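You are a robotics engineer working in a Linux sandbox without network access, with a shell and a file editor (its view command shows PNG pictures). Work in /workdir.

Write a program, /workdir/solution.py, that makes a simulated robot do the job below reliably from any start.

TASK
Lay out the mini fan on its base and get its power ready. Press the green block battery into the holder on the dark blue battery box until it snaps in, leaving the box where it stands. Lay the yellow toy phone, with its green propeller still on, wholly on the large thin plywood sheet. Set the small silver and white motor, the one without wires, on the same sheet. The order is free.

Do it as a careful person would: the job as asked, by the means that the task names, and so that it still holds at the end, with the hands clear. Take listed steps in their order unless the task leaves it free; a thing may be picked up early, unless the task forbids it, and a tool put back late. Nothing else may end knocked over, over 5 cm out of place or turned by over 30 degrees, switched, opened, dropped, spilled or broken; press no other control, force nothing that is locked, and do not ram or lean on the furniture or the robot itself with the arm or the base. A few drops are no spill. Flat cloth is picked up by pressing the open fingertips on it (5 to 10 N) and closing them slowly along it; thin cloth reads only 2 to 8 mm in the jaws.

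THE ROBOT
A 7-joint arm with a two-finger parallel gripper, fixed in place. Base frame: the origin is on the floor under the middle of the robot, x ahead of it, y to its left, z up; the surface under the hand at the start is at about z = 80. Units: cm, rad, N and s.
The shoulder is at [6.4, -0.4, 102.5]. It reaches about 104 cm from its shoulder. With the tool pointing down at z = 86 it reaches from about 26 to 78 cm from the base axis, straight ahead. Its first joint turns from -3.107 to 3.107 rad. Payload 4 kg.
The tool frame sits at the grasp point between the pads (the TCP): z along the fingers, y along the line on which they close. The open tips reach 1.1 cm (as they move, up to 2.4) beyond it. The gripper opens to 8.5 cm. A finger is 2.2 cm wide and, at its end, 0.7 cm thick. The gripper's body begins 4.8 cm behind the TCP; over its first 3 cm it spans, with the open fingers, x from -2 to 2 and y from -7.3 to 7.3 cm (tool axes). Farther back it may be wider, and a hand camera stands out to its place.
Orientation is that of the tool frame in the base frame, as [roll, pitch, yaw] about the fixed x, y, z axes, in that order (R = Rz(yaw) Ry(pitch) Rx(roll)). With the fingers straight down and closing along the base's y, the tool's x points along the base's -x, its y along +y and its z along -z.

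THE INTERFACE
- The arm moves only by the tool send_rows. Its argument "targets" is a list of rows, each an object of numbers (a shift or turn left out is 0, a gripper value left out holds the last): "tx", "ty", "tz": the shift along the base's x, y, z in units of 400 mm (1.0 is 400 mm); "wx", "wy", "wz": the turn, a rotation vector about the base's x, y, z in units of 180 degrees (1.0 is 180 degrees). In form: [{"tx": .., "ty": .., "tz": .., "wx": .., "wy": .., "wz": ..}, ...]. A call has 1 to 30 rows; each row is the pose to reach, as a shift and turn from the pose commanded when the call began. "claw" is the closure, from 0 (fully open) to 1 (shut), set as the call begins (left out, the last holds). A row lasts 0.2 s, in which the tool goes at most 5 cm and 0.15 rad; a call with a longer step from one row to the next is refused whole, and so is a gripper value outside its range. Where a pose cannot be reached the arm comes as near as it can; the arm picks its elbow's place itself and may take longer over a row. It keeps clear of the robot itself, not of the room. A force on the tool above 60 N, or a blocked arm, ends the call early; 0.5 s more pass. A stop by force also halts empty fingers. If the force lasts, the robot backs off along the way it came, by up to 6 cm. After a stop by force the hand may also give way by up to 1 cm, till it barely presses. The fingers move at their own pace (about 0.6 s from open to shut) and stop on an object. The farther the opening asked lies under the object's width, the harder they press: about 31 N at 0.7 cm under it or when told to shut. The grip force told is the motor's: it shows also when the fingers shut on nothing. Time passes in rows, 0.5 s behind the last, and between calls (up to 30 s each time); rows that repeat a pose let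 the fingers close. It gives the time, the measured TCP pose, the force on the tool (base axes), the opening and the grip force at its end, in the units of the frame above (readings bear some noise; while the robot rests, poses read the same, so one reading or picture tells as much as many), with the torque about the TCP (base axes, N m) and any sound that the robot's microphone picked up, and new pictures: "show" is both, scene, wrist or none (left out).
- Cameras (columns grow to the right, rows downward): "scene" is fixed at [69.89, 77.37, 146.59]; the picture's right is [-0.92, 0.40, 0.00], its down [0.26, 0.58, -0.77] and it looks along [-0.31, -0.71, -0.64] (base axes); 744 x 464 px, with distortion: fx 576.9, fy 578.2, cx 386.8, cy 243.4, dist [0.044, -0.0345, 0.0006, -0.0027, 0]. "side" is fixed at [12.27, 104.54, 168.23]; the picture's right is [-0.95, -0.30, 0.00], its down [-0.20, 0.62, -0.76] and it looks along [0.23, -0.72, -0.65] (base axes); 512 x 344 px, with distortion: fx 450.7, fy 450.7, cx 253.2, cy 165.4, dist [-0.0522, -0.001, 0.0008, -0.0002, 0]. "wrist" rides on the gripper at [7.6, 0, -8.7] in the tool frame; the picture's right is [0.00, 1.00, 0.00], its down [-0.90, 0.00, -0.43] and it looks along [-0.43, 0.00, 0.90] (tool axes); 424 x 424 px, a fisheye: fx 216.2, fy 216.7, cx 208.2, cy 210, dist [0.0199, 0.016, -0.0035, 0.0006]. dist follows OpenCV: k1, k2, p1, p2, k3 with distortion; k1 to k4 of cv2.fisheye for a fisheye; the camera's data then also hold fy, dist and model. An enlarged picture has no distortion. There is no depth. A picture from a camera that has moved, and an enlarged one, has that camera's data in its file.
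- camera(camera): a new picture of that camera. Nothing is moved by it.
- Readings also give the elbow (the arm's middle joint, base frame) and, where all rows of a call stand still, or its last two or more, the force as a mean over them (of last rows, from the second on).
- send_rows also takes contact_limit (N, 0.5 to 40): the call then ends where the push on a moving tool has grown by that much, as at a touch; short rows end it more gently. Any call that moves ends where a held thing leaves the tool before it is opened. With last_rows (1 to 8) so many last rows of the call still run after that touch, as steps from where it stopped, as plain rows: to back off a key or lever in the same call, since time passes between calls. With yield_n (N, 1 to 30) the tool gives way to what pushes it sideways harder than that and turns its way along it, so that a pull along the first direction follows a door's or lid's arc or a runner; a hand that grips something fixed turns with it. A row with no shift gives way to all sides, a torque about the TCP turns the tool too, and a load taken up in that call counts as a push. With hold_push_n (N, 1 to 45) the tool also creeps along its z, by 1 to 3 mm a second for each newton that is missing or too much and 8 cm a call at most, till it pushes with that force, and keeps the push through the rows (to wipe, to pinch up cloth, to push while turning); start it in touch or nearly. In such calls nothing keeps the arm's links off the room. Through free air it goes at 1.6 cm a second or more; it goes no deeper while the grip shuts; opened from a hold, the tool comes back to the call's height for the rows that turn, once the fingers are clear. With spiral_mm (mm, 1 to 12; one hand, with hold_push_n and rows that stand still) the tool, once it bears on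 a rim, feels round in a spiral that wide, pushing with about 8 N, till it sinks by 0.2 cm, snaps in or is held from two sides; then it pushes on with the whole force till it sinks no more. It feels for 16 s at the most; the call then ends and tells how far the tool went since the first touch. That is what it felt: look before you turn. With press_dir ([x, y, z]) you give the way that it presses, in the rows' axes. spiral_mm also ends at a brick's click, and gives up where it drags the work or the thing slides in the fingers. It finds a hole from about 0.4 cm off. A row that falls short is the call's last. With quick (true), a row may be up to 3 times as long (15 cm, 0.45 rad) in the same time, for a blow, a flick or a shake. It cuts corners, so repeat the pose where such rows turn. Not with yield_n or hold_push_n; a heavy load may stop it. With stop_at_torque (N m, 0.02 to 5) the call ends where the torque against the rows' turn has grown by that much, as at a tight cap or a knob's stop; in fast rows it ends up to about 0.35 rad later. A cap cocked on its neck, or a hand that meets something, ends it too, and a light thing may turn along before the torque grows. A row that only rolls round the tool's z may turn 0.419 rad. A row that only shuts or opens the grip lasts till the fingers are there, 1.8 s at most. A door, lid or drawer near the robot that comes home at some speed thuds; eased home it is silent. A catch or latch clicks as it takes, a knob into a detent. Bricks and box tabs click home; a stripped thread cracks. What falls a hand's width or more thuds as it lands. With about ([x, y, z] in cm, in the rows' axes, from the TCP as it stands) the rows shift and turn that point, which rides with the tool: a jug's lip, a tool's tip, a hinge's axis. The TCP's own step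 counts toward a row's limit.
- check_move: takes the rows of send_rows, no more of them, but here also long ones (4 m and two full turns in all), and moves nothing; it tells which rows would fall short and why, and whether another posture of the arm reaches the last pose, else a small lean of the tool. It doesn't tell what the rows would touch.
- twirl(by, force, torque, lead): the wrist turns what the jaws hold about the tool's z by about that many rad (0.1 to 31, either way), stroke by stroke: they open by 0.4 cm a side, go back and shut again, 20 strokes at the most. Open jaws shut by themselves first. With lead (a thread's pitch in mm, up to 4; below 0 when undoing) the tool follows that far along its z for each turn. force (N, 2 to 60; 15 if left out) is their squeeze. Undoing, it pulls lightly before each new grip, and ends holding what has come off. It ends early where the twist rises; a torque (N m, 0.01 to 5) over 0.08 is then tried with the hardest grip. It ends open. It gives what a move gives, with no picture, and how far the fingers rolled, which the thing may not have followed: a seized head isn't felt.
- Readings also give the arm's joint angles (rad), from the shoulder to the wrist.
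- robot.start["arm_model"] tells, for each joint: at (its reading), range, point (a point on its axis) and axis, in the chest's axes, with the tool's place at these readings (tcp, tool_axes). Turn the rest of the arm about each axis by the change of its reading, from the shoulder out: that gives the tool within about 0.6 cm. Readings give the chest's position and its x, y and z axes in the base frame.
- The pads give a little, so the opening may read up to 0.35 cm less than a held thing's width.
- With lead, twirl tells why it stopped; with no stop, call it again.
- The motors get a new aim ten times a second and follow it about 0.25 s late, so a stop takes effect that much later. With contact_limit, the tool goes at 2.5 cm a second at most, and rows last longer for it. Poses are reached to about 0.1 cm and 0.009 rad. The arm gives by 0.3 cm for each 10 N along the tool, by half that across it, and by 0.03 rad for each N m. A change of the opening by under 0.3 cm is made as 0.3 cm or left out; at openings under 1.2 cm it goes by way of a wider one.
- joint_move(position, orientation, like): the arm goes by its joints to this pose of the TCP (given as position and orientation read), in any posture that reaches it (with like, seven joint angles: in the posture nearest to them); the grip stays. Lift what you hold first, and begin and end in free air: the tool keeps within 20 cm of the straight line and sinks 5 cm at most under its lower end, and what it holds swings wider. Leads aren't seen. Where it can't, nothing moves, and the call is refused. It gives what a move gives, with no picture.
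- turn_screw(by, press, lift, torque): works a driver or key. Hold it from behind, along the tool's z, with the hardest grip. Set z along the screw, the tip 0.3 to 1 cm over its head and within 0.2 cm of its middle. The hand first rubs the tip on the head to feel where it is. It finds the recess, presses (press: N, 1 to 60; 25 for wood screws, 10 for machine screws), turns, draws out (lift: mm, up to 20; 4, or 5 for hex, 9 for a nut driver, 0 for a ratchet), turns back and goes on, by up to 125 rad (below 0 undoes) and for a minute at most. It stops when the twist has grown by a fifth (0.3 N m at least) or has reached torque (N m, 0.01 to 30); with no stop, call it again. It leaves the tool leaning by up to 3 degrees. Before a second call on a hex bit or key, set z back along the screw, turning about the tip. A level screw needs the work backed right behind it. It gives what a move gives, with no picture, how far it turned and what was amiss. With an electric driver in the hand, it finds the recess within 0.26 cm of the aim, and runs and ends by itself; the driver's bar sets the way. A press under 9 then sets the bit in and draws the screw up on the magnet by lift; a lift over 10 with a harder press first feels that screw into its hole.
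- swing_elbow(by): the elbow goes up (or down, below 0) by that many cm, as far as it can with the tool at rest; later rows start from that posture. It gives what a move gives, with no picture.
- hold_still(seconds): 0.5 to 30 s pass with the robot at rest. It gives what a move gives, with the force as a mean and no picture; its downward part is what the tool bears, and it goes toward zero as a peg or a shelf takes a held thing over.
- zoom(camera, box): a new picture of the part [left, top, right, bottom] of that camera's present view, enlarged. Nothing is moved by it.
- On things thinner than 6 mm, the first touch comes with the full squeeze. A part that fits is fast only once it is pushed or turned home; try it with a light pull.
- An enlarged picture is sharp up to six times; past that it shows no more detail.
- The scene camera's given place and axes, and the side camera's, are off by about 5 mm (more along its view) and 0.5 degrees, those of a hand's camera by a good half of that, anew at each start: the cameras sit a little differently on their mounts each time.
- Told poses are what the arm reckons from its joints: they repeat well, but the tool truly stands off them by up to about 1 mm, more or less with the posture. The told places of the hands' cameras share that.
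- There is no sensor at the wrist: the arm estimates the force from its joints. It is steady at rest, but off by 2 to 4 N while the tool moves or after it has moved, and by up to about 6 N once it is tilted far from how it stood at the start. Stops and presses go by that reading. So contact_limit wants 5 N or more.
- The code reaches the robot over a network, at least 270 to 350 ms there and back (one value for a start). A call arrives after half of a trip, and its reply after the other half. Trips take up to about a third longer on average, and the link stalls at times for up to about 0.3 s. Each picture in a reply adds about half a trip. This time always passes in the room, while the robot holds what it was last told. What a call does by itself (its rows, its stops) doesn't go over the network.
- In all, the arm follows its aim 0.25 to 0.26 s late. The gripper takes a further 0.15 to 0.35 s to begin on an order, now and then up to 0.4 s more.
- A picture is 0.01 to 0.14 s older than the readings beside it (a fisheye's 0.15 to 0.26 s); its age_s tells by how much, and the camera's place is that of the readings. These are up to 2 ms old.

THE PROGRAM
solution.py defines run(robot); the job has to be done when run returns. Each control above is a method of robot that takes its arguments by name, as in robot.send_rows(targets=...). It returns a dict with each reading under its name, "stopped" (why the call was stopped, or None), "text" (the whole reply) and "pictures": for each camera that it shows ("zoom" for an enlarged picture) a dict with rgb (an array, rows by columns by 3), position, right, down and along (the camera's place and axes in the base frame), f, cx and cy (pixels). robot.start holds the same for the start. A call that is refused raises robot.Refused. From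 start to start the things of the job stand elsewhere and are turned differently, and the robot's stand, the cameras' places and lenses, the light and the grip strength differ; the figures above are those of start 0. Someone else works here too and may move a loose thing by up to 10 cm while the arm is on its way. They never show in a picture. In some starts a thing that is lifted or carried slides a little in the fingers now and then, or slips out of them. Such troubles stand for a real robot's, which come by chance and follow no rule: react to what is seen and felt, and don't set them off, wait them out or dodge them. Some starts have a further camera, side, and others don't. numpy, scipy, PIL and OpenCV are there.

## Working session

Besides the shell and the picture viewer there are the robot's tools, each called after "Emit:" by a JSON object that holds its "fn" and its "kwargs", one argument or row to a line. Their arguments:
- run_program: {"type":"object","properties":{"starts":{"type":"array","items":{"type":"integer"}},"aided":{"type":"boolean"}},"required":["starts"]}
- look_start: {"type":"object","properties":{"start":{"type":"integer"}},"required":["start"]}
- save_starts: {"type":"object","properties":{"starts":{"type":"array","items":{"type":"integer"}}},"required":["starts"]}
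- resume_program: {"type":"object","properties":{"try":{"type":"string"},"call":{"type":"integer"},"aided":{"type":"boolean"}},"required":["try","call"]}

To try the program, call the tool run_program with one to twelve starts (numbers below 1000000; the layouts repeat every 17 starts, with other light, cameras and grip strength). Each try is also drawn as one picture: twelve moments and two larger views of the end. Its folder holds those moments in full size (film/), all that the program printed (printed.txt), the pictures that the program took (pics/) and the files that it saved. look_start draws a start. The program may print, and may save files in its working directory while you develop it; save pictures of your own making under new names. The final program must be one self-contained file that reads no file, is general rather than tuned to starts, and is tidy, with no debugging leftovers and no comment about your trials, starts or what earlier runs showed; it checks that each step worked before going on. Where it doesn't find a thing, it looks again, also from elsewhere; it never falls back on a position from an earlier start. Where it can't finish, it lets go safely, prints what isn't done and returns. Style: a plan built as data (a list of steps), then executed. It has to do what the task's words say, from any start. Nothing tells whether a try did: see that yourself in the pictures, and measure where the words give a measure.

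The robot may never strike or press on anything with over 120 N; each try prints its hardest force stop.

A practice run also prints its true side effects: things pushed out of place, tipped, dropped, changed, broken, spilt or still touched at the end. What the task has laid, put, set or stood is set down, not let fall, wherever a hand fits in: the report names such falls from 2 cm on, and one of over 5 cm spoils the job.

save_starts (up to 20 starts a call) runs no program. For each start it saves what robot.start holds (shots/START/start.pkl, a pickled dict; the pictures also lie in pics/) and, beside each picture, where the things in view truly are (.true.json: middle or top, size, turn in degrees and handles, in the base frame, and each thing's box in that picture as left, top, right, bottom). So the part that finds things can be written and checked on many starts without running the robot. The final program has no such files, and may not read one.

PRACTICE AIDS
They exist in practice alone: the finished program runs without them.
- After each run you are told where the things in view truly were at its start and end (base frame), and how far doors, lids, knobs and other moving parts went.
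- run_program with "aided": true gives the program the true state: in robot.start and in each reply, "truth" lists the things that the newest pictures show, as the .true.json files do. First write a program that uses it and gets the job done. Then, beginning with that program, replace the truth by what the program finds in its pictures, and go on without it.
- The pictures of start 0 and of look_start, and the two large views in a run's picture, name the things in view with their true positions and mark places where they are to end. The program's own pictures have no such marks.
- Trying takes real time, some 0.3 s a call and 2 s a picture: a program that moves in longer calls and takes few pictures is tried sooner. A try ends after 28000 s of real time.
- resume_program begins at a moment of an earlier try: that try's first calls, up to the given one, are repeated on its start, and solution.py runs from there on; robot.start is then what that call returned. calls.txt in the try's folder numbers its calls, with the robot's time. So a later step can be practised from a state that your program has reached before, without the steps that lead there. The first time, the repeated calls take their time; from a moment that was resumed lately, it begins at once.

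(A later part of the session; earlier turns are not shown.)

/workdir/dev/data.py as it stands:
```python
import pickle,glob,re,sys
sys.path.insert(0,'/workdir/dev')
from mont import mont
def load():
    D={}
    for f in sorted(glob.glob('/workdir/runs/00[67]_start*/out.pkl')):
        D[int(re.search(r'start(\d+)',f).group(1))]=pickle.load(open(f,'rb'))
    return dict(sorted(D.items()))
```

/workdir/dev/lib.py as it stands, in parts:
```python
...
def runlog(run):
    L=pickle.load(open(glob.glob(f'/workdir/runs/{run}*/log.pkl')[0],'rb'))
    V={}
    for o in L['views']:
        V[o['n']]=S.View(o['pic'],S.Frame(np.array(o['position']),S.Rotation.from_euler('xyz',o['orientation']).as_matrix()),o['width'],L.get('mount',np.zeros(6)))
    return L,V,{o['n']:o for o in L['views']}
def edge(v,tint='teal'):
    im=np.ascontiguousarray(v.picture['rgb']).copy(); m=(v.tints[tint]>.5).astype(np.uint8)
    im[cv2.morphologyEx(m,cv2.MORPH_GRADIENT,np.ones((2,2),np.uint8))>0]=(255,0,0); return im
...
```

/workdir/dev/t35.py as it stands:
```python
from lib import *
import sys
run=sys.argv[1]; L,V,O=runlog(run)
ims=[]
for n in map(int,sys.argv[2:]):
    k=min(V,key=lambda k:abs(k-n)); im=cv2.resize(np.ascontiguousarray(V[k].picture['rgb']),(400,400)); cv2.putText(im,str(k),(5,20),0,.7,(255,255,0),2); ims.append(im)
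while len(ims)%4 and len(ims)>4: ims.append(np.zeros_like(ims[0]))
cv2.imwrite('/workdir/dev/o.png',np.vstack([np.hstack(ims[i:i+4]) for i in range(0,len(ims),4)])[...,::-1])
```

Emit:
{"fn": "run_program", "kwargs": {
  "starts": [2101,2102,2103,2106,2108,2109,2110,2111]
}}

```text
start 2101: the program ran to its end; ended at 780 s after 405 calls; force stops 0; side effects: battery tipped; white lead end was pushed out of place; blue lead end was pushed out of place; motor was pushed out of place; battery box was pushed out of place; blue lead was pushed out of place; picture: runs/023_start2101/film.png
truly, at the start (base frame, cm): battery box middle [84.7, -8.0, 81.3], turned -176.0 degrees; toy phone bottle middle [61.8, 24.7, 81.0], turned 87.0 degrees; plywood sheet middle [45.5, 50.5, 80.3], turned 27.0 degrees; spare motor middle [47.0, 15.8, 80.8], turned -90.0 degrees; rechargeable block battery middle [49.0, 3.0, 82.4], turned -90.0 degrees; ringed propeller middle [61.9, 16.6, 81.6], turned -90.0 degrees; stalked bottle cap middle [62.1, 18.6, 81.0], turned 89.0 degrees; wired motor middle [62.5, 2.7, 80.8], turned 90.0 degrees; white motor lead middle [61.4, -0.3, 80.9]; notched wooden stick middle [69.8, 24.9, 80.9], turned -90.0 degrees; blue motor lead middle [63.3, -0.6, 80.9]
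truly, at the end (base frame, cm): battery box middle [39.0, 1.0, 81.3], turned -46.0 degrees; toy phone bottle middle [61.8, 24.7, 81.0], turned 87.0 degrees; plywood sheet middle [45.5, 50.5, 80.3], turned 27.0 degrees; spare motor middle [47.0, 15.8, 80.8], turned -90.0 degrees; stalked bottle cap middle [62.1, 18.6, 81.0], turned 89.0 degrees; ringed propeller middle [61.9, 16.6, 81.6], turned -90.0 degrees; notched wooden stick middle [69.8, 24.9, 80.9], turned -90.0 degrees; white motor lead middle [53.3, 5.9, 80.9]; wired motor middle [56.5, 6.0, 80.8], turned 20.0 degrees; blue motor lead middle [53.4, 4.6, 80.9]; bottle top middle [92.2, 24.3, 113.5], turned -90.0 degrees; bottle top middle [92.2, 20.3, 113.5], turned -90.0 degrees; battery box switch middle [38.1, 0.1, 83.0], slid to 0.0 (shut 0.0, open 0.8); ringed propeller middle [92.7, 22.3, 105.4], turned -90.0 degrees; push-on toy wheel middle [92.2, 13.6, 105.5], turned -90.0 degrees; black push-in terminal middle [36.2, -0.5, 80.9], turned to 0.1 degrees (shut 0.0, open 90.0)
truly, parts that move: battery box switch slides from 0 (shut) to 8 (open) mm: -0 at the start, -0 to -0 on the way, 0 at the end; bottom right parts cabinet drawer slides from 0 (shut) to 125 (open) mm: 0 at the start, 0 to 0 on the way, 0 at the end; red push-in terminal turns from 0 (shut) to 90 (open) degrees: 0 at the start, 0 to 0 on the way, 0 at the end; black push-in terminal turns from 0 (shut) to 90 (open) degrees: 0 at the start, 0 to 0.1 on the way, 0.1 at the end; white spare motor shaft turns from 0 (shut) to 360 (open) degrees: -0 at the start, -0 to -0 on the way, -0 at the end; pinwheel pin turns from 0 (shut) to 360 (open) degrees: 0 at the start, 0 to 0 on the way, 0 at the end
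Setback in 'press the battery into the holder until it snaps in': the block battery slipped out of the fingers
Setback in 'press the battery into the holder until it snaps in': something is in the way under the block battery
Setback in 'press the battery into the holder until it snaps in': something is in the way under the block battery
Setback in 'press the battery into the holder until it snaps in': something is in the way under the block battery
Setback in 'press the battery into the holder until it snaps in': something is in the way under the block battery
Setback in 'press the battery into the holder until it snaps in': something is in the way under the block battery
Setback in 'press the battery into the holder until it snaps in': the arm fell short of its goal
Setback in 'press the battery into the holder until it snaps in': the arm fell short of its goal
Setback in 'press the battery into the holder until it snaps in': the arm fell short of its goal
Setback in 'press the battery into the holder until it snaps in': the arm fell short of its goal
Setback in 'press the battery into the holder until it snaps in': the arm fell short of its goal
Setback in 'press the battery into the holder until it snaps in': the arm fell short of its goal
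Setback in 'press the battery into the holder until it snaps in': the arm fell short of its goal
Setback in 'press the battery into the holder until it snaps in': the arm fell short of its goal
Setback in 'press the battery into the holder until it snaps in': the arm fell short of its goal
Setback in 'press the battery into the holder until it snaps in': the arm fell short of its goal
Setback in 'press the battery into the holder until it snaps in': the arm fell short of its goal
Setback in 'press the battery into the holder until it snaps in': the arm fell short of its goal
Setback in 'press the battery into the holder until it snaps in': the arm fell short of its goal
Setback in 'press the battery into the holder until it snaps in': the arm fell short of its goal
Setback in 'press the battery into the holder until it snaps in': the arm fell short of its goal
Not done: press the battery into the holder until it snaps in

start 2102: the program ran to its end; ended at 208 s after 105 calls; force stops 0; side effects: none; picture: runs/023_start2102/film.png
truly, at the start (base frame, cm): battery box middle [70.0, 0.1, 81.3], turned 10.0 degrees; toy phone bottle middle [61.8, 29.7, 81.0], turned 87.0 degrees; plywood sheet middle [45.2, 49.1, 80.3], turned -42.0 degrees; spare motor middle [47.0, 20.8, 80.8], turned -90.0 degrees; rechargeable block battery middle [49.0, 8.0, 82.4], turned -90.0 degrees; ringed propeller middle [61.9, 21.6, 81.6], turned -90.0 degrees; stalked bottle cap middle [62.1, 23.6, 81.0], turned 89.0 degrees; wired motor middle [62.5, 7.7, 80.8], turned 90.0 degrees; white motor lead middle [61.4, 4.7, 80.9]; blue motor lead middle [63.3, 4.4, 80.9]; notched wooden stick middle [69.8, 29.9, 80.9], turned -90.0 degrees; battery box switch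 middle [70.2, -1.2, 83.0], slid to -0.0 (shut 0.0, open 0.8)
truly, at the end (base frame, cm): battery box middle [70.0, 0.1, 81.3], turned 9.0 degrees; toy phone bottle middle [61.8, 29.7, 81.0], turned 87.0 degrees; plywood sheet middle [45.2, 49.1, 80.3], turned -42.0 degrees; spare motor middle [47.0, 20.8, 80.8], turned -90.0 degrees; ringed propeller middle [61.9, 21.6, 81.6], turned -90.0 degrees; stalked bottle cap middle [62.1, 23.6, 81.0], turned 89.0 degrees; notched wooden stick middle [69.8, 29.9, 80.9], turned -90.0 degrees; wired motor middle [62.5, 7.7, 80.8], turned 90.0 degrees; white motor lead middle [61.4, 4.7, 80.9]; blue motor lead middle [63.3, 4.4, 80.9]; bottle top middle [92.2, 29.3, 113.5], turned -90.0 degrees; rechargeable block battery middle [69.8, 1.2, 83.8], turned 9.0 degrees; ringed propeller middle [92.7, 27.3, 105.4], turned -90.0 degrees; push-on toy wheel middle [92.2, 14.6, 105.5], turned -90.0 degrees; battery box switch middle [70.2, -1.2, 83.0], slid to -0.0 (shut 0.0, open 0.8); small push-on pulley middle [91.9, 8.1, 105.5], turned -90.0 degrees
truly, parts that move: battery box switch slides from 0 (shut) to 8 (open) mm: -0 at the start, -0 to -0 on the way, -0 at the end; black push-in terminal turns from 0 (shut) to 90 (open) degrees: -0 at the start, -0 to -0 on the way, 0 at the end; red push-in terminal turns from 0 (shut) to 90 (open) degrees: 0 at the start, 0 to 0 on the way, 0 at the end; wired motor shaft turns from 0 (shut) to 360 (open) degrees: 0 at the start, 0 to 0 on the way, 0 at the end; bottom third parts cabinet drawer slides from 0 (shut) to 125 (open) mm: 0 at the start, 0 to 0 on the way, 0 at the end; middle second parts cabinet drawer slides from 0 (shut) to 125 (open) mm: 0 at the start, 0 to 0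 on the way, 0 at the end; bottom second parts cabinet drawer slides from 0 (shut) to 125 (open) mm: 0 at the start, 0 to 0 on the way, 0 at the end
Setback in 'press the battery into the holder until it snaps in': the block battery slipped out of the fingers

start 2103: the program ran to its end; ended at 200 s after 105 calls; force stops 0; side effects: none; picture: runs/023_start2103/film.png
truly, at the start (base frame, cm): battery box middle [65.5, -0.2, 81.3], turned -163.0 degrees; toy phone bottle middle [56.8, 29.7, 81.0], turned 87.0 degrees; plywood sheet middle [41.3, 35.5, 80.3], turned -38.0 degrees; spare motor middle [42.0, 20.8, 80.8], turned -90.0 degrees
truly, at the end (base frame, cm): battery box middle [65.5, -0.3, 81.3], turned -161.0 degrees; toy phone bottle middle [56.8, 29.7, 81.0], turned 87.0 degrees; plywood sheet middle [41.3, 35.5, 80.3], turned -38.0 degrees; spare motor middle [42.0, 20.8, 80.8], turned -90.0 degrees; ringed propeller middle [56.9, 21.6, 81.6], turned -90.0 degrees; stalked bottle cap middle [57.1, 23.6, 81.0], turned 89.0 degrees; notched wooden stick middle [64.8, 29.9, 80.9], turned -90.0 degrees; bottle top middle [87.2, 25.3, 113.5], turned -90.0 degrees; bottle top middle [87.2, 29.3, 113.5], turned -90.0 degrees; wired motor middle [57.5, 7.7, 80.8], turned 90.0 degrees; ringed propeller middle [87.7, 27.3, 105.4], turned -90.0 degrees; push-on toy wheel middle [87.2, 18.6, 105.5], turned -90.0 degrees; push-on toy wheel middle [87.2, 14.6, 105.5], turned -90.0 degrees; blue motor lead middle [58.5, 4.5, 80.8]; small push-on pulley middle [86.9, 8.1, 105.5], turned -90.0 degrees; bottle top middle [91.2, 29.3, 113.5], turned -90.0 degrees
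truly, parts that move: battery box switch slides from 0 (shut) to 8 (open) mm: -0 at the start, -0 to -0 on the way, 0 at the end; red push-in terminal turns from 0 (shut) to 90 (open) degrees: 0 at the start, 0 to 3 on the way, 3 at the end; black push-in terminal turns from 0 (shut) to 90 (open) degrees: -0 at the start, -0 to -0 on the way, 0 at the end; middle second parts cabinet drawer slides from 0 (shut) to 125 (open) mm: 0 at the start, 0 to 0 on the way, 0 at the end; wired motor shaft turns from 0 (shut) to 360 (open) degrees: 0 at the start, 0 to 0 on the way, -0 at the end
Setback in 'press the battery into the holder until it snaps in': the block battery slipped out of the fingers

start 2106: the program ran to its end; ended at 127 s after 64 calls; force stops 0; side effects: none; picture: runs/023_start2106/film.png
truly, at the start (base frame, cm): battery box middle [70.9, 0.5, 81.3], turned 105.0 degrees; toy phone bottle middle [61.8, 29.7, 81.0], turned 87.0 degrees; plywood sheet middle [35.0, 21.1, 80.3], turned -86.0 degrees; spare motor middle [47.0, 20.8, 80.8], turned -90.0 degrees; rechargeable block battery middle [49.0, 8.0, 82.4], turned -90.0 degrees; white motor lead middle [61.4, 4.7, 80.9]; wired motor middle [62.5, 7.7, 80.8], turned 90.0 degrees; blue motor lead middle [63.3, 4.4, 80.9]; ringed propeller middle [61.9, 21.6, 81.6], turned -90.0 degrees; wood offcut middle [58.0, -14.0, 80.5], turned -75.0 degrees; sawn pine block middle [65.0, -8.5, 81.0], turned 5.0 degrees; stalked bottle cap middle [62.1, 23.6, 81.0], turned 89.0 degrees; battery box switch middle [72.2, 0.8, 83.0], slid to -0.0 (shut 0.0, open 0.8); red push-in terminal middle [73.7, 2.2, 80.9], turned to 0.0 degrees (shut 0.0, open 90.0); black push-in terminal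 middle [74.2, 0.4, 80.9], turned to 0.0 degrees (shut 0.0, open 90.0); wood offcut middle [56.5, -23.0, 80.5], turned -35.0 degrees
truly, at the end (base frame, cm): battery box middle [71.0, 0.5, 81.3], turned 106.0 degrees; toy phone bottle middle [61.8, 29.7, 81.0], turned 87.0 degrees; plywood sheet middle [35.0, 21.1, 80.3], turned -86.0 degrees; spare motor middle [47.0, 20.8, 80.8], turned -90.0 degrees; ringed propeller middle [61.9, 21.6, 81.6], turned -90.0 degrees; stalked bottle cap middle [62.1, 23.6, 81.0], turned 89.0 degrees; notched wooden stick middle [69.8, 29.9, 80.9], turned -90.0 degrees; wired motor middle [62.5, 7.7, 80.8], turned 90.0 degrees; white motor lead middle [61.4, 4.7, 80.9]; blue motor lead middle [63.3, 4.4, 80.9]; bottle top middle [92.2, 25.3, 113.5], turned -90.0 degrees; bottle top middle [92.2, 29.3, 113.5], turned -90.0 degrees; push-on toy wheel middle [92.2, 18.6, 105.5], turned -90.0 degrees; ringed propeller middle [92.7, 27.3, 105.4], turned -90.0 degrees; rechargeable block battery middle [69.9, 0.2, 83.8], turned -75.0 degrees; push-on toy wheel middle [92.2, 14.6, 105.5], turned -90.0 degrees
truly, parts that move: battery box switch slides from 0 (shut) to 8 (open) mm: -0 at the start, -0 to -0 on the way, 0 at the end; red push-in terminal turns from 0 (shut) to 90 (open) degrees: 0 at the start, 0 to 0 on the way, 0 at the end; black push-in terminal turns from 0 (shut) to 90 (open) degrees: 0 at the start, 0 to 0 on the way, 0 at the end; wired motor shaft turns from 0 (shut) to 360 (open) degrees: 0 at the start, 0 to 0 on the way, 0 at the end
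Setback in 'press the battery into the holder until it snaps in': the block battery slipped out of the fingers

start 2108: the program ran to its end; ended at 212 s after 122 calls; force stops 0; side effects: none; picture: runs/023_start2108/film.png
truly, at the start (base frame, cm): battery box middle [65.3, 6.8, 81.3], turned -160.0 degrees; toy phone bottle middle [56.8, 29.7, 81.0], turned 87.0 degrees; plywood sheet middle [42.2, 36.3, 80.3], turned -111.0 degrees; spare motor middle [42.0, 20.8, 80.8], turned -90.0 degrees; rechargeable block battery middle [44.0, 8.0, 82.4], turned -90.0 degrees; wood offcut middle [53.0, -14.0, 80.5], turned -75.0 degrees; sawn pine block middle [60.0, -8.5, 81.0], turned 5.0 degrees; blue motor lead middle [58.3, 4.4, 80.9]; wood offcut middle [51.5, -23.0, 80.5], turned -35.0 degrees; wired motor middle [57.5, 7.7, 80.8], turned 90.0 degrees; battery box switch middle [64.9, 8.0, 83.0], slid to -0.0 (shut 0.0, open 0.8); wood offcut middle [62.5, -22.0, 80.4], turned 5.0 degrees; red push-in terminal middle [63.4, 9.4, 80.9], turned to 0.0 degrees (shut 0.0, open 90.0); black push-in terminal middle [65.1, 10.0, 80.9], turned to -0.0 degrees (shut 0.0, open 90.0); sanding block middle [56.0, -33.0, 81.5], turned -10.0 degrees; rechargeable block battery middle [72.3, -9.5, 80.8], turned -78.0 degrees
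truly, at the end (base frame, cm): battery box middle [65.3, 6.8, 81.3], turned -160.0 degrees; toy phone bottle middle [56.8, 29.7, 81.0], turned 87.0 degrees; plywood sheet middle [42.2, 36.3, 80.3], turned -111.0 degrees; spare motor middle [42.0, 20.8, 80.8], turned -90.0 degrees; ringed propeller middle [56.9, 21.7, 81.6], turned -90.0 degrees; stalked bottle cap middle [57.1, 23.6, 81.0], turned 89.0 degrees; notched wooden stick middle [64.8, 29.9, 80.9], turned -90.0 degrees; bottle top middle [87.1, 25.4, 113.5], turned -90.0 degrees; bottle top middle [87.1, 29.4, 113.5], turned -90.0 degrees; battery box switch middle [64.8, 8.0, 83.0], slid to 0.0 (shut 0.0, open 0.8); wired motor middle [57.5, 7.7, 80.8], turned 90.0 degrees; ringed propeller middle [87.6, 27.4, 105.4], turned -90.0 degrees; push-on toy wheel middle [87.1, 18.7, 105.5], turned -90.0 degrees; red push-in terminal middle [63.4, 9.4, 80.9], turned to 0.0 degrees (shut 0.0, open 90.0); rechargeable block battery middle [65.7, 5.7, 83.8], turned 20.0 degrees; black push-in terminal middle [65.1, 10.0, 80.9], turned to 0.0 degrees (shut 0.0, open 90.0)
truly, parts that move: battery box switch slides from 0 (shut) to 8 (open) mm: -0 at the start, -0 to -0 on the way, 0 at the end; red push-in terminal turns from 0 (shut) to 90 (open) degrees: 0 at the start, 0 to 0 on the way, 0 at the end; black push-in terminal turns from 0 (shut) to 90 (open) degrees: -0 at the start, -0 to -0 on the way, 0 at the end; wired motor shaft turns from 0 (shut) to 360 (open) degrees: 0 at the start, 0 to 0 on the way, 0 at the end; white spare motor shaft turns from 0 (shut) to 360 (open) degrees: -0 at the start, -0 to -0 on the way, -0 at the end
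Setback in 'press the battery into the holder until it snaps in': the block battery slipped out of the fingers
Setback in 'press the battery into the holder until it snaps in': no grasp is within reach
Setback in 'press the battery into the holder until it snaps in': no grasp is within reach

start 2109: the program ran to its end; ended at 862 s after 405 calls; force stops 0; side effects: battery tipped; black post was changed; picture: runs/023_start2109/film.png
truly, at the start (base frame, cm): battery box middle [69.6, 1.3, 81.3], turned 147.0 degrees; toy phone bottle middle [51.8, 29.7, 81.0], turned 87.0 degrees; plywood sheet middle [31.1, 52.1, 80.3], turned -140.0 degrees; spare motor middle [37.0, 20.8, 80.8], turned -90.0 degrees; stalked bottle cap middle [52.1, 23.6, 81.0], turned 89.0 degrees; ringed propeller middle [51.9, 21.7, 81.6], turned -90.0 degrees; rechargeable block battery middle [39.0, 8.0, 82.4], turned -90.0 degrees; notched wooden stick middle [59.8, 29.9, 80.9], turned -90.0 degrees
truly, at the end (base frame, cm): battery box middle [69.4, 0.8, 81.3], turned 148.0 degrees; toy phone bottle middle [51.8, 29.7, 81.0], turned 87.0 degrees; plywood sheet middle [31.1, 52.1, 80.3], turned -140.0 degrees; spare motor middle [37.0, 20.8, 80.8], turned -90.0 degrees; bottle top middle [82.1, 29.4, 113.5], turned -90.0 degrees; ringed propeller middle [51.9, 21.7, 81.6], turned -90.0 degrees; stalked bottle cap middle [52.1, 23.6, 81.0], turned 89.0 degrees; ringed propeller middle [82.6, 27.4, 105.4], turned -90.0 degrees; push-on toy wheel middle [82.1, 18.7, 105.5], turned -90.0 degrees; push-on toy wheel middle [82.1, 14.7, 105.5], turned -90.0 degrees; notched wooden stick middle [59.8, 29.9, 80.9], turned -90.0 degrees; bottle top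 middle [86.1, 29.4, 113.5], turned -90.0 degrees; steel axle middle [85.6, 16.9, 113.0], turned -92.0 degrees; middle second parts cabinet drawer middle [86.5, 27.4, 114.7], slid to 0.0 (shut 0.0, open 12.5); bottom second parts cabinet drawer middle [86.5, 27.4, 107.0], slid to 0.0 (shut 0.0, open 12.5); small push-on pulley middle [81.8, 8.2, 105.5], turned -90.0 degrees
truly, parts that move: battery box switch slides from 0 (shut) to 8 (open) mm: -0 at the start, -0.1 to -0 on the way, -0 at the end; middle right parts cabinet drawer slides from 0 (shut) to 125 (open) mm: 0 at the start, 0 to 0 on the way, 0 at the end; middle second parts cabinet drawer slides from 0 (shut) to 125 (open) mm: 0 at the start, 0 to 0 on the way, 0 at the end; bottom second parts cabinet drawer slides from 0 (shut) to 125 (open) mm: 0 at the start, 0 to 0 on the way, 0 at the end; middle third parts cabinet drawer slides from 0 (shut) to 125 (open) mm: 0 at the start, 0 to 0 on the way, 0 at the end; bottom third parts cabinet drawer slides from 0 (shut) to 125 (open) mm: 0 at the start, 0 to 0 on the way, 0 at the end; top second parts cabinet drawer slides from 0 (shut) to 125 (open) mm: 0 at the start, 0 to 0 on the way, 0 at the end; red push-in terminal turns from 0 (shut) to 90 (open) degrees: -0 at the start, -0 to -0 on the way, 0 at the end
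battery into the holder until it snaps in': the fingers did not close on the block battery
Setback in 'press the battery into the holder until it snaps in': the fingers did not close on the block battery
Setback in 'press the battery into the holder until it snaps in': the fingers met something beside the block battery
Setback in 'press the battery into the holder until it snaps in': the fingers met something beside the block battery
Setback in 'press the battery into the holder until it snaps in': the fingers met something beside the block battery
Setback in 'press the battery into the holder until it snaps in': the fingers met something beside the block battery
Setback in 'press the battery into the holder until it snaps in': the block battery was not found
Setback in 'press the battery into the holder until it snaps in': send_rows was refused: row 1 steps farther than a row can; nothing moved
Setback in 'press the battery into the holder until it snaps in': send_rows was refused: row 1 steps farther than a row can; nothing moved
Setback in 'press the battery into the holder until it snaps in': send_rows was refused: row 1 steps farther than a row can; nothing moved
Setback in 'press the battery into the holder until it snaps in': send_rows was refused: row 1 steps farther than a row can; nothing moved
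Setback in 'press the battery into the holder until it snaps in': send_rows was refused: row 1 steps farther than a row can; nothing moved
Setback in 'press the battery into the holder until it snaps in': send_rows was refused: row 1 steps farther than a row can; nothing moved
Setback in 'press the battery into the holder until it snaps in': send_rows was refused: row 1 steps farther than a row can; nothing moved
Setback in 'press the battery into the holder until it snaps in': send_rows was refused: row 1 steps farther than a row can; nothing moved
Setback in 'press the battery into the holder until it snaps in': send_rows was refused: row 1 steps farther than a row can; nothing moved
Setback in 'press the battery into the holder until it snaps in': send_rows was refused: row 1 steps farther than a row can; nothing moved
Setback in 'press the battery into the holder until it snaps in': send_rows was refused: row 1 steps farther than a row can; nothing moved
Setback in 'press the battery into the holder until it snaps in': send_rows was refused: row 1 steps farther than a row can; nothing moved
Not done: press the battery into the holder until it snaps in

start 2110: the program ran to its end; ended at 167 s after 86 calls; force stops 0; side effects: none; picture: runs/023_start2110/film.png
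truly, at the start (base frame, cm): battery box middle [64.4, 1.7, 81.3], turned -8.0 degrees; toy phone bottle middle [56.8, 29.7, 81.0], turned 87.0 degrees; plywood sheet middle [42.7, 45.6, 80.3], turned 97.0 degrees; spare motor middle [42.0, 20.8, 80.8], turned -90.0 degrees; rechargeable block battery middle [44.0, 8.0, 82.4], turned -90.0 degrees
truly, at the end (base frame, cm): battery box middle [64.5, 1.7, 81.3], turned -9.0 degrees; toy phone bottle middle [56.8, 29.7, 81.0], turned 87.0 degrees; plywood sheet middle [42.7, 45.6, 80.3], turned 97.0 degrees; spare motor middle [42.0, 20.8, 80.8], turned -90.0 degrees; ringed propeller middle [56.9, 21.6, 81.6], turned -90.0 degrees; stalked bottle cap middle [57.1, 23.6, 81.0], turned 89.0 degrees; notched wooden stick middle [64.8, 29.9, 80.9], turned -90.0 degrees; bottle top middle [87.2, 25.3, 113.5], turned -90.0 degrees; bottle top middle [87.2, 29.3, 113.5], turned -90.0 degrees; wired motor middle [57.5, 7.7, 80.8], turned 87.0 degrees; ringed propeller middle [87.7, 27.3, 105.4], turned -90.0 degrees; push-on toy wheel middle [87.2, 18.6, 105.5], turned -90.0 degrees; push-on toy wheel middle [87.2, 14.6, 105.5], turned -90.0 degrees; white motor lead middle [56.4, 4.7, 80.9]; blue motor lead middle [58.4, 4.4, 80.9]; rechargeable block battery middle [64.7, 2.9, 83.8], turned -8.0 degrees
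truly, parts that move: battery box switch slides from 0 (shut) to 8 (open) mm: -0 at the start, -0 to 0.1 on the way, 0 at the end; black push-in terminal turns from 0 (shut) to 90 (open) degrees: 0 at the start, 0 to 0 on the way, 0 at the end; red push-in terminal turns from 0 (shut) to 90 (open) degrees: 0 at the start, 0 to 0 on the way, 0 at the end; wired motor shaft turns from 0 (shut) to 360 (open) degrees: 0 at the start, 0 to 1.6 on the way, 1.6 at the end; white spare motor shaft turns from 0 (shut) to 360 (open) degrees: -0 at the start, -0 to -0 on the way, -0 at the end
Setback in 'press the battery into the holder until it snaps in': the block battery slipped out of the fingers

start 2111: the program ran to its end; ended at 190 s after 105 calls; force stops 0; side effects: none; picture: runs/023_start2111/film.png
truly, at the start (base frame, cm): battery box middle [73.9, 3.6, 81.3], turned 119.0 degrees; toy phone bottle middle [61.8, 29.7, 81.0], turned 87.0 degrees; plywood sheet middle [46.9, 55.5, 80.3], turned -17.0 degrees; spare motor middle [47.0, 20.8, 80.8], turned -90.0 degrees; wood offcut middle [58.0, -14.0, 80.5], turned -75.0 degrees; wood offcut middle [56.5, -23.0, 80.5], turned -35.0 degrees; rechargeable block battery middle [49.0, 8.0, 82.4], turned -90.0 degrees; sawn pine block middle [65.0, -8.5, 81.0], turned 5.0 degrees; sanding block middle [61.0, -33.0, 81.5], turned -10.0 degrees; wood offcut middle [67.5, -22.0, 80.4], turned 5.0 degrees; wired motor middle [62.5, 7.7, 80.8], turned 90.0 degrees; rechargeable block battery middle [76.9, -14.8, 80.8], turned -98.0 degrees; rechargeable block battery middle [77.3, -9.5, 80.8], turned -78.0 degrees; pliers middle [75.3, -31.3, 80.8], turned -75.0 degrees
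truly, at the end (base frame, cm): battery box middle [73.9, 3.6, 81.3], turned 120.0 degrees; toy phone bottle middle [61.8, 29.7, 81.0], turned 87.0 degrees; plywood sheet middle [46.9, 55.5, 80.3], turned -17.0 degrees; spare motor middle [47.0, 20.8, 80.8], turned -90.0 degrees; ringed propeller middle [61.9, 21.6, 81.6], turned -90.0 degrees; stalked bottle cap middle [62.1, 23.6, 81.0], turned 89.0 degrees; notched wooden stick middle [69.8, 29.9, 80.9], turned -90.0 degrees; wired motor middle [62.6, 7.8, 80.8], turned 62.0 degrees; bottle top middle [92.2, 25.3, 113.5], turned -90.0 degrees; bottle top middle [92.2, 29.3, 113.5], turned -90.0 degrees; push-on toy wheel middle [92.2, 18.6, 105.5], turned -90.0 degrees; ringed propeller middle [92.7, 27.3, 105.4], turned -90.0 degrees; rechargeable block battery middle [72.9, 3.0, 83.8], turned 119.0 degrees; push-on toy wheel middle [92.2, 14.6, 105.5], turned -90.0 degrees; battery box switch middle [75.0, 4.3, 83.0], slid to 0.0 (shut 0.0, open 0.8); small push-on pulley middle [91.9, 8.1, 105.5], turned -90.0 degrees
truly, parts that move: middle second parts cabinet drawer slides from 0 (shut) to 125 (open) mm: 0 at the start, 0 to 0 on the way, 0 at the end; red push-in terminal turns from 0 (shut) to 90 (open) degrees: -0 at the start, -0 to -0 on the way, 0 at the end; battery box switch slides from 0 (shut) to 8 (open) mm: -0 at the start, -0 to -0 on the way, 0 at the end; black push-in terminal turns from 0 (shut) to 90 (open) degrees: -0 at the start, -0 to -0 on the way, 0 at the end; wired motor shaft turns from 0 (shut) to 360 (open) degrees: -0 at the start, -0 to -0 on the way, -0 at the end
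Setback in 'press the battery into the holder until it snaps in': the block battery slipped out of the fingers
```

```bash
cd /workdir && sed 's/Setback in .press the battery into the holder until it snaps in.//' runs/023_start2101/log.txt | cut -c1-150 | sed -n 8,62p; echo ......; sed 's/Setback in .press the battery into the holder until it snaps in.//' runs/023_start2109/log.txt | cut -c1-150 | sed -n 9,100p
```

```text
[ 31  72] PICKED block battery [49.11, 3.75, 84.95] head 1.58 lean -0.52 w 1.71 F 38.3
[ 32  72] held 0.99 [0.03, -0.02, 0.02]  dz 82.39
[ 32  72] goal [84.17, -9.21, 86.32] head -3.07 lean -0.52
[ 33  74] WAY block battery rows 14 bow 0.0 over 0.05 -> 0.05 mid [67.1, -3.8, 89.7] cpu 0.03
[ 35  79] !! DROP: at 0.5
[ 36  80] !! : the block battery slipped out of the fingers
[ 41  94] fit battery box 0.65 [84.8, -8.0, 82.6] -3.07 
[ 41  94] in holder False
[ 43  97] fit battery 0.8 [76.2, -7.9, 78.8] LYING 
[ 43  97] fit battery 0.52 [77.0, -7.5, 76.0] LYING 
[ 45 100] fit battery 0.89 [75.0, -8.6, 81.3] LYING 
[ 51 118]   felt 0.03 z 82.73 F [1.0, 2.0, 2.0] 
[ 52 120] PICKED block battery [73.91, -8.99, 82.71] head -2.84 lean -0.8 w 1.71 F 37.7
[ 52 120] goal [41.5, 1.41, 83.75] head -1.57 lean 0.77
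[ 53 122] WAY block battery rows 21 bow 0.0 over 0.0 -> 0.0 mid [57.0, -3.5, 86.8] cpu 0.05
[ 57 132]   felt 0.88 z 83.73 F [-1.0, -0.0, 0.0] stop
[ 62 142] fit battery box 0.67 [84.7, -7.9, 82.6] -3.07 
[ 62 142] in holder False
[ 64 146] fit battery 0.89 [41.5, 0.0, 82.6] upright 
[ 66 149] fit battery 0.89 [41.5, 0.1, 82.6] upright 
[ 68 151] fit battery 0.88 [41.5, 0.1, 82.6] upright 
[ 71 158]   felt -0.01 z 84.96 F [2.0, 1.0, 2.0] 
[ 72 160] PICKED block battery [41.5, -0.63, 84.95] head -1.56 lean -0.52 w 1.68 F 37.7
[ 73 160] held 0.99 [-0.02, -0.02, -0.01]  dz 82.39
[ 73 160] goal [84.12, -9.12, 86.32] head -3.07 lean -0.52
[ 74 162] WAY block battery rows 17 bow 0.0 over 0.03 -> 0.03 mid [62.2, -5.3, 89.8] cpu 0.04
[ 76 166] fit battery box 0.55 [84.7, -7.9, 82.6] -3.07 
[ 76 166] goal [84.14, -9.11, 86.32] head -3.07 lean -0.52
[ 78 168] held 0.95 [-1.54, -0.13, 3.36]  dz 83.41
[ 78 168] goal [83.82, -9.27, 90.0] head -3.07 lean -0.52
[ 80 174]   felt 0.02 z 89.52 F [1.0, 1.0, 3.0] 
[ 81 175]   felt 0.06 z 89.28 F [1.0, 0.0, 3.0] 
[ 82 177]   felt 0.03 z 88.89 F [1.0, 0.0, 2.0] 
[ 82 177] pushed False -1.11
[ 83 179]   felt -0.02 z 89.48 F [1.0, -1.0, 0.0] 
[ 90 195] fit battery box 0.64 [84.8, -8.0, 82.6] -3.06 
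[ 90 195]   seat fit 0.93 [0.33, -0.44, 0.01]
[ 90 195]   seat fit 0.96 [-0.41, -0.11, 0.01]
[ 90 195] in holder False
[ 92 198] fit battery 0.39 [85.7, -9.6, 84.3] LYING 
[ 92 198] fit battery 0.78 [84.4, -9.1, 85.2] upright 
[ 94 206] fit battery 0.75 [84.0, -9.1, 85.5] LYING 
[ 94 206] fit battery 0.89 [84.4, -9.2, 85.2] upright 
[ 96 209] fit battery 0.77 [84.5, -9.2, 85.2] LYING 
[ 96 209] fit battery 0.88 [84.4, -9.2, 85.2] upright 
[ 99 217]   felt 0.11 z 87.63 F [2.0, 1.0, 0.0] 
[100 219] PICKED block battery [83.5, -9.24, 87.63] head 0.1 lean 0.65 w 1.71 F 38.0
[101 219] held 0.97 [0.14, -0.01, -0.1]  dz 84.99
[101 219] goal [84.11, -9.18, 86.4] head 0.08 lean 0.65
[102 221] WAY block battery rows 2 bow 1.2 over 0.65 -> 0.56 mid [87.6, -8.9, 89.8] cpu 0.01
[104 222] fit battery box 0.6 [84.8, -7.9, 82.6] -3.06 
[104 222] goal [84.11, -9.16, 86.4] head 0.08 lean 0.65
[106 224] held 0.98 [1.11, 0.05, 1.44]  dz 85.41
[106 224] goal [84.12, -9.22, 88.22] head 0.08 lean 0.65
[108 230]   felt 1.85 z 89.57 F [1.0, 1.0, 2.0] stop
......
[ 32  70] held 0.99 [-0.0, -0.04, 0.0]  dz 82.42
[ 32  70] goal [69.01, 0.35, 86.15] head 1.0 lean 0.0
[ 33  72] WAY block battery rows 16 bow 9.7 over 0.13 -> 0.07 mid [58.3, 14.8, 89.6] cpu 0.04
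[ 35  78] !! DROP: at 2.1
[ 36  80] !! : the block battery slipped out of the fingers
[ 40  87] fit battery box 0.56 [69.6, 1.2, 82.6] 2.57 
[ 40  87]   seat fit 0.19 [4.63, 4.59, 0.06]
[ 40  87]   seat fit 0.26 [4.54, 4.38, 0.07]
[ 40  87] in holder False
[ 43  94] fit battery 0.37 [75.0, 4.7, 80.0] LYING 
[ 43  94] fit battery 0.54 [72.4, 5.3, 84.0] LYING 
[ 48 110] fit battery 0.76 [73.5, 6.3, 81.3] LYING 
[ 50 113] fit battery 0.73 [75.9, 5.8, 79.8] LYING 
[ 57 134]   felt 2.42 z 83.76 F [2.0, 1.0, 2.0] stop
[ 58 136]   felt 2.04 z 83.38 F [2.0, 2.0, -1.0] stop
[ 58 136] !! : the fingers met something beside the block battery
[ 64 150] fit battery box 0.58 [69.7, 1.3, 82.6] 2.58 
[ 64 150]   seat fit 0.38 [3.52, 4.06, 1.8]
[ 64 150]   seat fit 0.38 [3.52, 4.06, 1.1]
[ 64 150] in holder False
[ 67 158] fit battery 0.59 [73.1, 6.2, 81.0] LYING 
[ 72 173] fit battery 0.9 [72.2, 5.6, 81.3] LYING 
[ 72 173] fit battery 0.58 [71.1, 7.7, 84.6] LYING 
[ 74 175] fit battery 0.95 [72.3, 5.6, 81.3] LYING 
[ 74 175] fit battery 0.44 [71.7, 6.3, 82.4] LYING 
[ 77 186] fit battery 0.79 [72.3, 5.6, 81.3] LYING 
[ 77 186] fit battery 0.64 [72.5, 6.1, 80.5] LYING 
[ 79 190] fit battery 0.74 [72.3, 5.7, 81.3] LYING 
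[ 79 190] fit battery 0.58 [71.5, 2.9, 85.8] LYING 
[ 82 197]   felt 0.55 z 83.22 F [-0.0, -1.0, -1.0] stop
[ 83 198]   felt 0.01 z 82.68 F [-0.0, -1.0, -2.0] 
[ 84 200] PICKED block battery [72.12, 5.75, 82.7] head 1.27 lean 0.0 w 4.8 F 32.2
[ 84 200] !! : no place for the block battery is within reach
[ 85 202] WAY block battery rows 1 bow 0.0 over 0.2 -> 0.2 mid [72.1, 5.8, 86.9] cpu 0.01
[ 88 208]   felt 0.88 z 82.68 F [1.0, 0.0, 1.0] stop
[ 95 221] fit battery box 0.57 [69.6, 1.2, 82.6] 2.58 
[ 95 221]   seat fit 0.31 [3.58, 4.27, 1.8]
[ 95 221]   seat fit 0.25 [3.55, 4.43, 0.64]
[ 95 221] in holder False
[ 98 228] fit battery 0.91 [72.3, 5.5, 81.3] LYING 
[ 98 228] fit battery 0.64 [71.3, 7.5, 84.7] LYING 
[100 230] fit battery 0.95 [72.3, 5.6, 81.3] LYING 
[100 230] fit battery 0.41 [71.1, 7.0, 84.1] LYING 
[103 241] fit battery 0.78 [72.3, 5.6, 81.3] LYING 
[103 241] fit battery 0.47 [72.5, 5.4, 82.2] LYING 
[105 244] fit battery 0.81 [72.3, 5.6, 81.3] LYING 
[105 244] fit battery 0.59 [71.5, 3.0, 85.6] LYING 
[108 252]   felt 0.01 z 82.68 F [2.0, -1.0, 1.0] 
[109 254] PICKED block battery [72.13, 5.63, 82.71] head 1.25 lean 0.0 w 4.8 F 31.7
[109 254] !! : no place for the block battery is within reach
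[110 255] WAY block battery rows 1 bow 0.0 over 0.2 -> 0.2 mid [72.1, 5.6, 86.9] cpu 0.0
[113 261]   felt 0.9 z 82.71 F [1.0, 1.0, -1.0] stop
[120 275] fit battery box 0.57 [69.6, 1.2, 82.6] 2.58 
[120 275]   seat fit 0.13 [3.62, 4.7, 0.2]
[120 275]   seat fit 0.2 [3.56, 4.58, 0.06]
[120 275] in holder False
[123 282] fit battery 0.92 [72.3, 5.5, 81.3] LYING 
[123 282] fit battery 0.44 [71.2, 7.0, 84.0] LYING 
[125 284] fit battery 0.94 [72.3, 5.6, 81.3] LYING 
[125 284] fit battery 0.63 [71.4, 7.5, 84.8] LYING 
[128 295] fit battery 0.79 [72.6, 5.0, 83.1] LYING 
[128 295] fit battery 0.38 [72.1, 4.8, 83.6] LYING 
[133 307]   felt -0.09 z 84.6 F [1.0, -2.0, -0.0] 
[134 310] !! : the fingers did not close on the block battery
[135 311]    rows 3 [72.01, 4.27, 88.5] F [-1.0, 0.0, -3.0] w 0.0  stopped in row 3: the held thing left the tool; the commanded pose is now the measu
[140 321] fit battery box 0.56 [69.6, 1.3, 82.6] 2.58 
[140 321]   seat fit -6.21 [1.35, 1.86, -0.11]
[140 321]   seat fit -6.31 [1.38, 1.8, -0.13]
[140 321] in holder False
[143 329] fit battery 0.69 [72.7, 4.2, 84.1] LYING 
[143 329] fit battery 0.57 [72.9, 4.2, 84.1] LYING 
[145 332] fit battery 0.54 [73.2, 4.3, 83.8] LYING 
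[145 332] fit battery 0.54 [72.9, 4.1, 84.1] LYING 
[151 347]   felt -0.04 z 85.91 F [2.0, 1.0, -0.0] 
[152 349] !! : the fingers did not close on the block battery
[156 357] fit battery box 0.56 [69.6, 1.3, 82.6] 2.58 
[156 357]   seat fit -5.72 [1.32, 1.91, -0.17]
[156 357]   seat fit -5.85 [1.4, 1.85, -0.19]
[156 357] in holder False
[159 365] fit battery 0.78 [74.7, 5.2, 81.3] LYING 
[159 365] fit battery 0.57 [72.2, 6.7, 83.9] LYING 
[161 368] fit battery 0.61 [75.5, 5.3, 80.9] LYING 
[168 388]   felt 2.65 z 85.38 F [2.0, -3.0, -1.0] stop
[169 390]   felt 2.11 z 84.84 F [1.0, -1.0, 2.0] stop
[169 390] !! : the fingers met something beside the block battery
[175 402] fit battery box 0.56 [69.6, 1.3, 82.6] 2.58 
[175 402]   seat fit -4.87 [1.5, 1.74, -0.18]
[175 402]   seat fit -4.98 [1.53, 1.72, -0.2]
[175 402] in holder False
[178 410] fit battery 0.88 [74.2, 4.9, 81.3] LYING 
[180 413] fit battery 0.94 [74.3, 5.0, 81.3] LYING 
[180 413] fit battery 0.72 [73.9, 5.2, 82.4] LYING 
```

```bash
cd /workdir && sed 's/Setback in .press the battery into the holder until it snaps in.//' runs/023_start2101/log.txt | cut -c1-130 | sed -n '63,76p'; echo ...; grep -n "fell short" runs/023_start2101/log.txt | head -3 | cut -c1-20; echo ....; grep -n -m1 -B8 "refused" runs/023_start2109/log.txt | cut -c1-200 | sed 's/Setback in .press the battery into the holder until it snaps in.//'; head -c 600 runs/023_start2109/calls.txt; cd dev && python t35.py 023_start2101 78 90 94 104 106
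```

```text
[109 232]   felt 1.86 z 89.58 F [1.0, 2.0, 2.0] stop
[110 251]    rows 10 [83.51, -9.18, 86.96] F [1.0, 1.0, 2.0] w 1.68  stopped in row 10: it sank and bears again, or is held from t
[110 251] SPIRAL [83.51, -9.18, 86.96] time_s: 251.4 position: [83.51, -9.18, 86.96] orientation: [3.139, 0.764, -3.037] wrist_for
[111 253]   felt -0.08 z 87.36 F [1.0, 1.0, -0.0] 
[112 255]   felt -0.02 z 87.06 F [1.0, 1.0, 0.0] 
[112 255] pushed False -1.16
[113 256]   felt 0.03 z 87.75 F [1.0, 1.0, -1.0] 
[118 263] fit battery box 0.55 [86.9, -7.7, 82.6] -3.03 
[118 263]   seat fit 0.93 [-2.17, -0.01, -0.0]
[118 263]   seat fit 0.92 [-2.93, -0.05, -0.01]
[118 263] in holder False
[120 266] fit battery 0.81 [94.2, -8.1, 77.6] LYING 
[120 266] fit battery 0.86 [84.6, -9.0, 83.9] LYING 
[122 268] fit battery 0.74 [94.0, -8.0, 77.7] LYING 
...
150:[276 559] !! Set
155:[285 574] !! Set
160:[294 589] !! Set
....
137-[275 620] PICKED block battery [73.89, 4.73, 82.94] head 1.27 lean 0.5 w 4.8 F 31.7
138-[275 620] goal [42.79, 0.77, 82.94] head -2.37 lean 0.5
139-[276 621] WAY block battery rows 32 bow 0.0 over 0.05 -> 0.05 mid [52.0, 2.2, 86.0] cpu 0.09
140-[280 634]   felt 0.99 z 83.03 F [1.0, 1.0, -1.0] stop
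141-[285 643] fit battery box 0.57 [69.3, 0.8, 82.6] 2.58 
142-[285 643] in holder False
143-[287 647] fit battery 0.95 [41.7, 0.1, 80.9] LYING 
144-[289 649] fit battery 0.96 [41.7, 0.1, 80.9] LYING 
145:[291 654] !! : send_rows was refused: row 1 steps farther than a row can; nothing moved
1 14.7 s joint_move
2 15.8 s send_rows
3 16.3 s camera
4 19.4 s send_rows
5 19.9 s camera
6 22.6 s send_rows
7 23.0 s camera
8 27.7 s send_rows
9 28.1 s zoom
10 30.5 s send_rows
11 30.9 s zoom
12 34.8 s send_rows
13 35.1 s zoom
14 38.4 s send_rows
15 38.8 s zoom
16 40.9 s send_rows
17 41.3 s zoom
18 46.0 s send_rows
19 46.4 s zoom
20 51.6 s send_rows
21 52.1 s zoom
22 57.0 s send_rows
23 57.4 s zoom
24 60.1 s send_rows
25 60.4 s zoom
26 62.0 s send_rows
27 62.3 s zoom
28 65.1 s send_rows
29 66.2 s send_rows
30 68.6 s send_rows
31 70.5 s send_rows
32 70.9 s zoom
33 72.4 s send_rows
34 76.5 s se
```

View /workdir/dev/o.png

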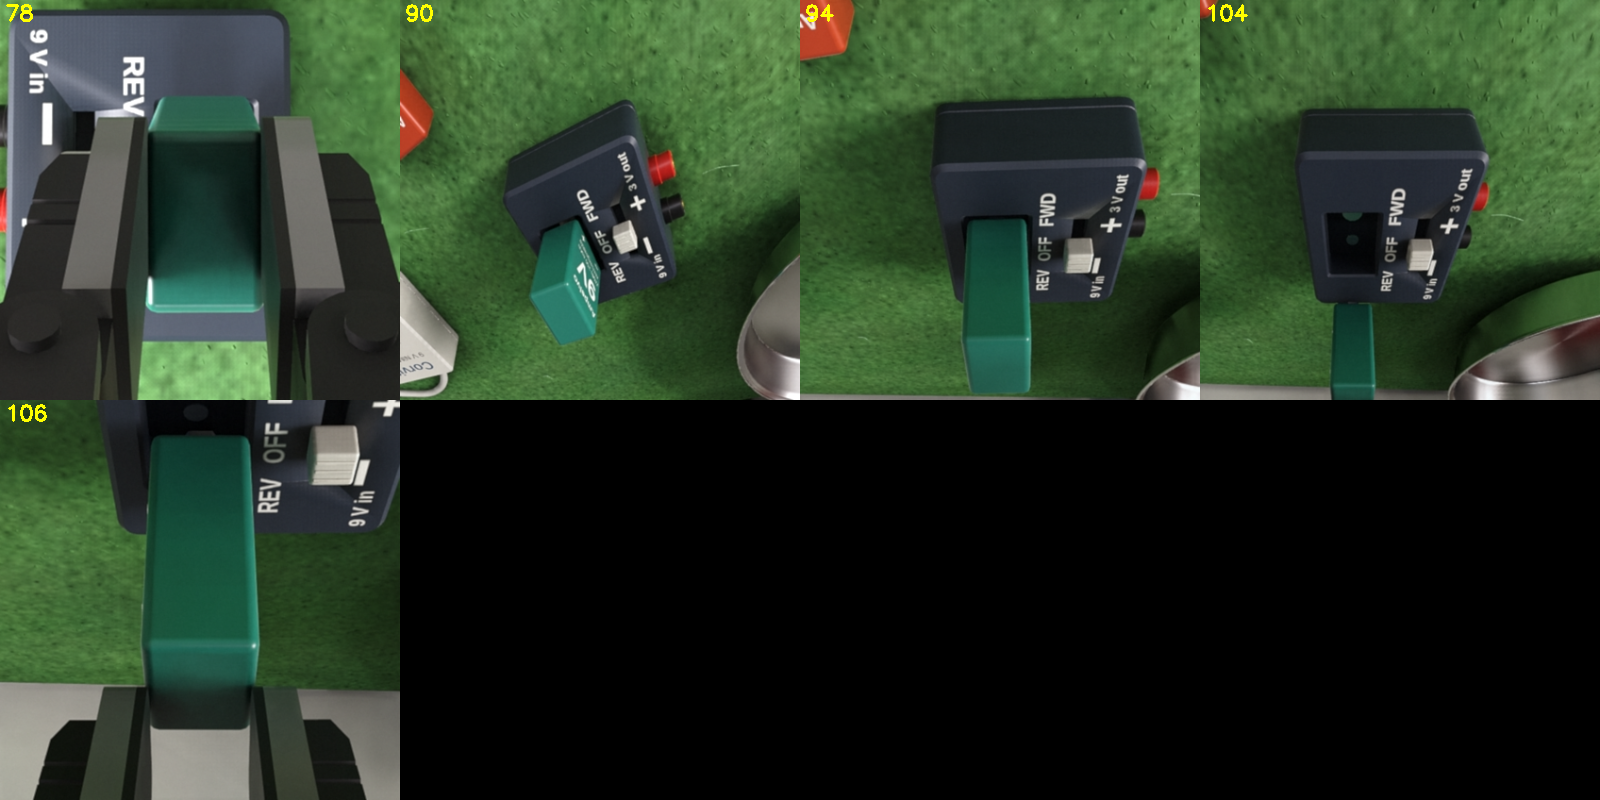

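```bash
cd /workdir && sed 's/Setback in .press the battery into the holder until it snaps in.//' runs/023_start2101/log.txt | cut -c1-130 | sed -n '77,86p'; sed -n '146,150p' runs/023_start2101/log.txt | cut -c1-100; grep -c heard runs/023_start2101/log.txt; grep -i "snap" runs/023_start2101/log.txt | grep -v Setback | cut -c1-120; cd dev && cat > t41.py <<'E'
from lib import *
ims=[]
for run,ns in (('023_start2101',(73,78,118,122)),('023_start2109',(43,48,50,74))):
    L,V,O=runlog(run)
    for n in ns:
        im=cv2.resize(edge(V[n]),(330,330)); cv2.putText(im,str(n),(3,20),0,.7,(255,255,0),2); ims.append(im)
cv2.imwrite('o.png',np.vstack([np.hstack(ims[:4]),np.hstack(ims[4:])])[...,::-1])
E
python t41.py; sed -n '286,294p' ../runs/023_start2109/calls.txt
```

```text
[122 268] fit battery 0.86 [84.7, -9.1, 83.9] LYING 
[127 278]   felt -0.03 z 85.44 F [1.0, 1.0, 1.0] 
[128 280] PICKED block battery [83.7, -9.15, 85.52] head 0.11 lean 0.5 w 1.71 F 37.6
[128 280] goal [42.19, -0.72, 82.92] head 2.34 lean 0.5
[129 281] WAY block battery rows 17 bow 0.0 over 0.04 -> 0.04 mid [61.7, -4.7, 85.9] cpu 0.05
[132 288]   felt 3.44 z 85.46 F [1.0, -0.0, 2.0] stop
[133 290]   felt 3.44 z 85.46 F [1.0, -0.0, 2.0] stop
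[133 290] !! : something is in the way under the block battery
[134 291] WAY block battery rows 17 bow 0.0 over 0.08 -> 0.08 mid [64.2, -5.2, 89.7] cpu 0.05
[137 301]   felt 0.0 z 84.62 F [0.0, 1.0, 0.0] 
[261 525] fit battery box 0.59 [39.1, 1.0, 82.6] -0.8 
[261 525] in holder False
[272 549] fit battery 0.89 [74.8, -6.5, 81.3] LYING 
[274 551] fit battery 0.88 [74.9, -6.4, 81.3] LYING 
[276 559] !! Setback in 'press the battery into the holder until it snaps in': the arm fell short of
0
[405 780] !! Not done: press the battery into the holder until it snaps in
286 648.7 s send_rows
287 649.1 s zoom
288 653.5 s send_rows
289 655.4 s send_rows
290 656.9 s send_rows
291 660.6 s send_rows
292 661.0 s zoom
293 664.1 s send_rows
294 664.5 s zoom
```

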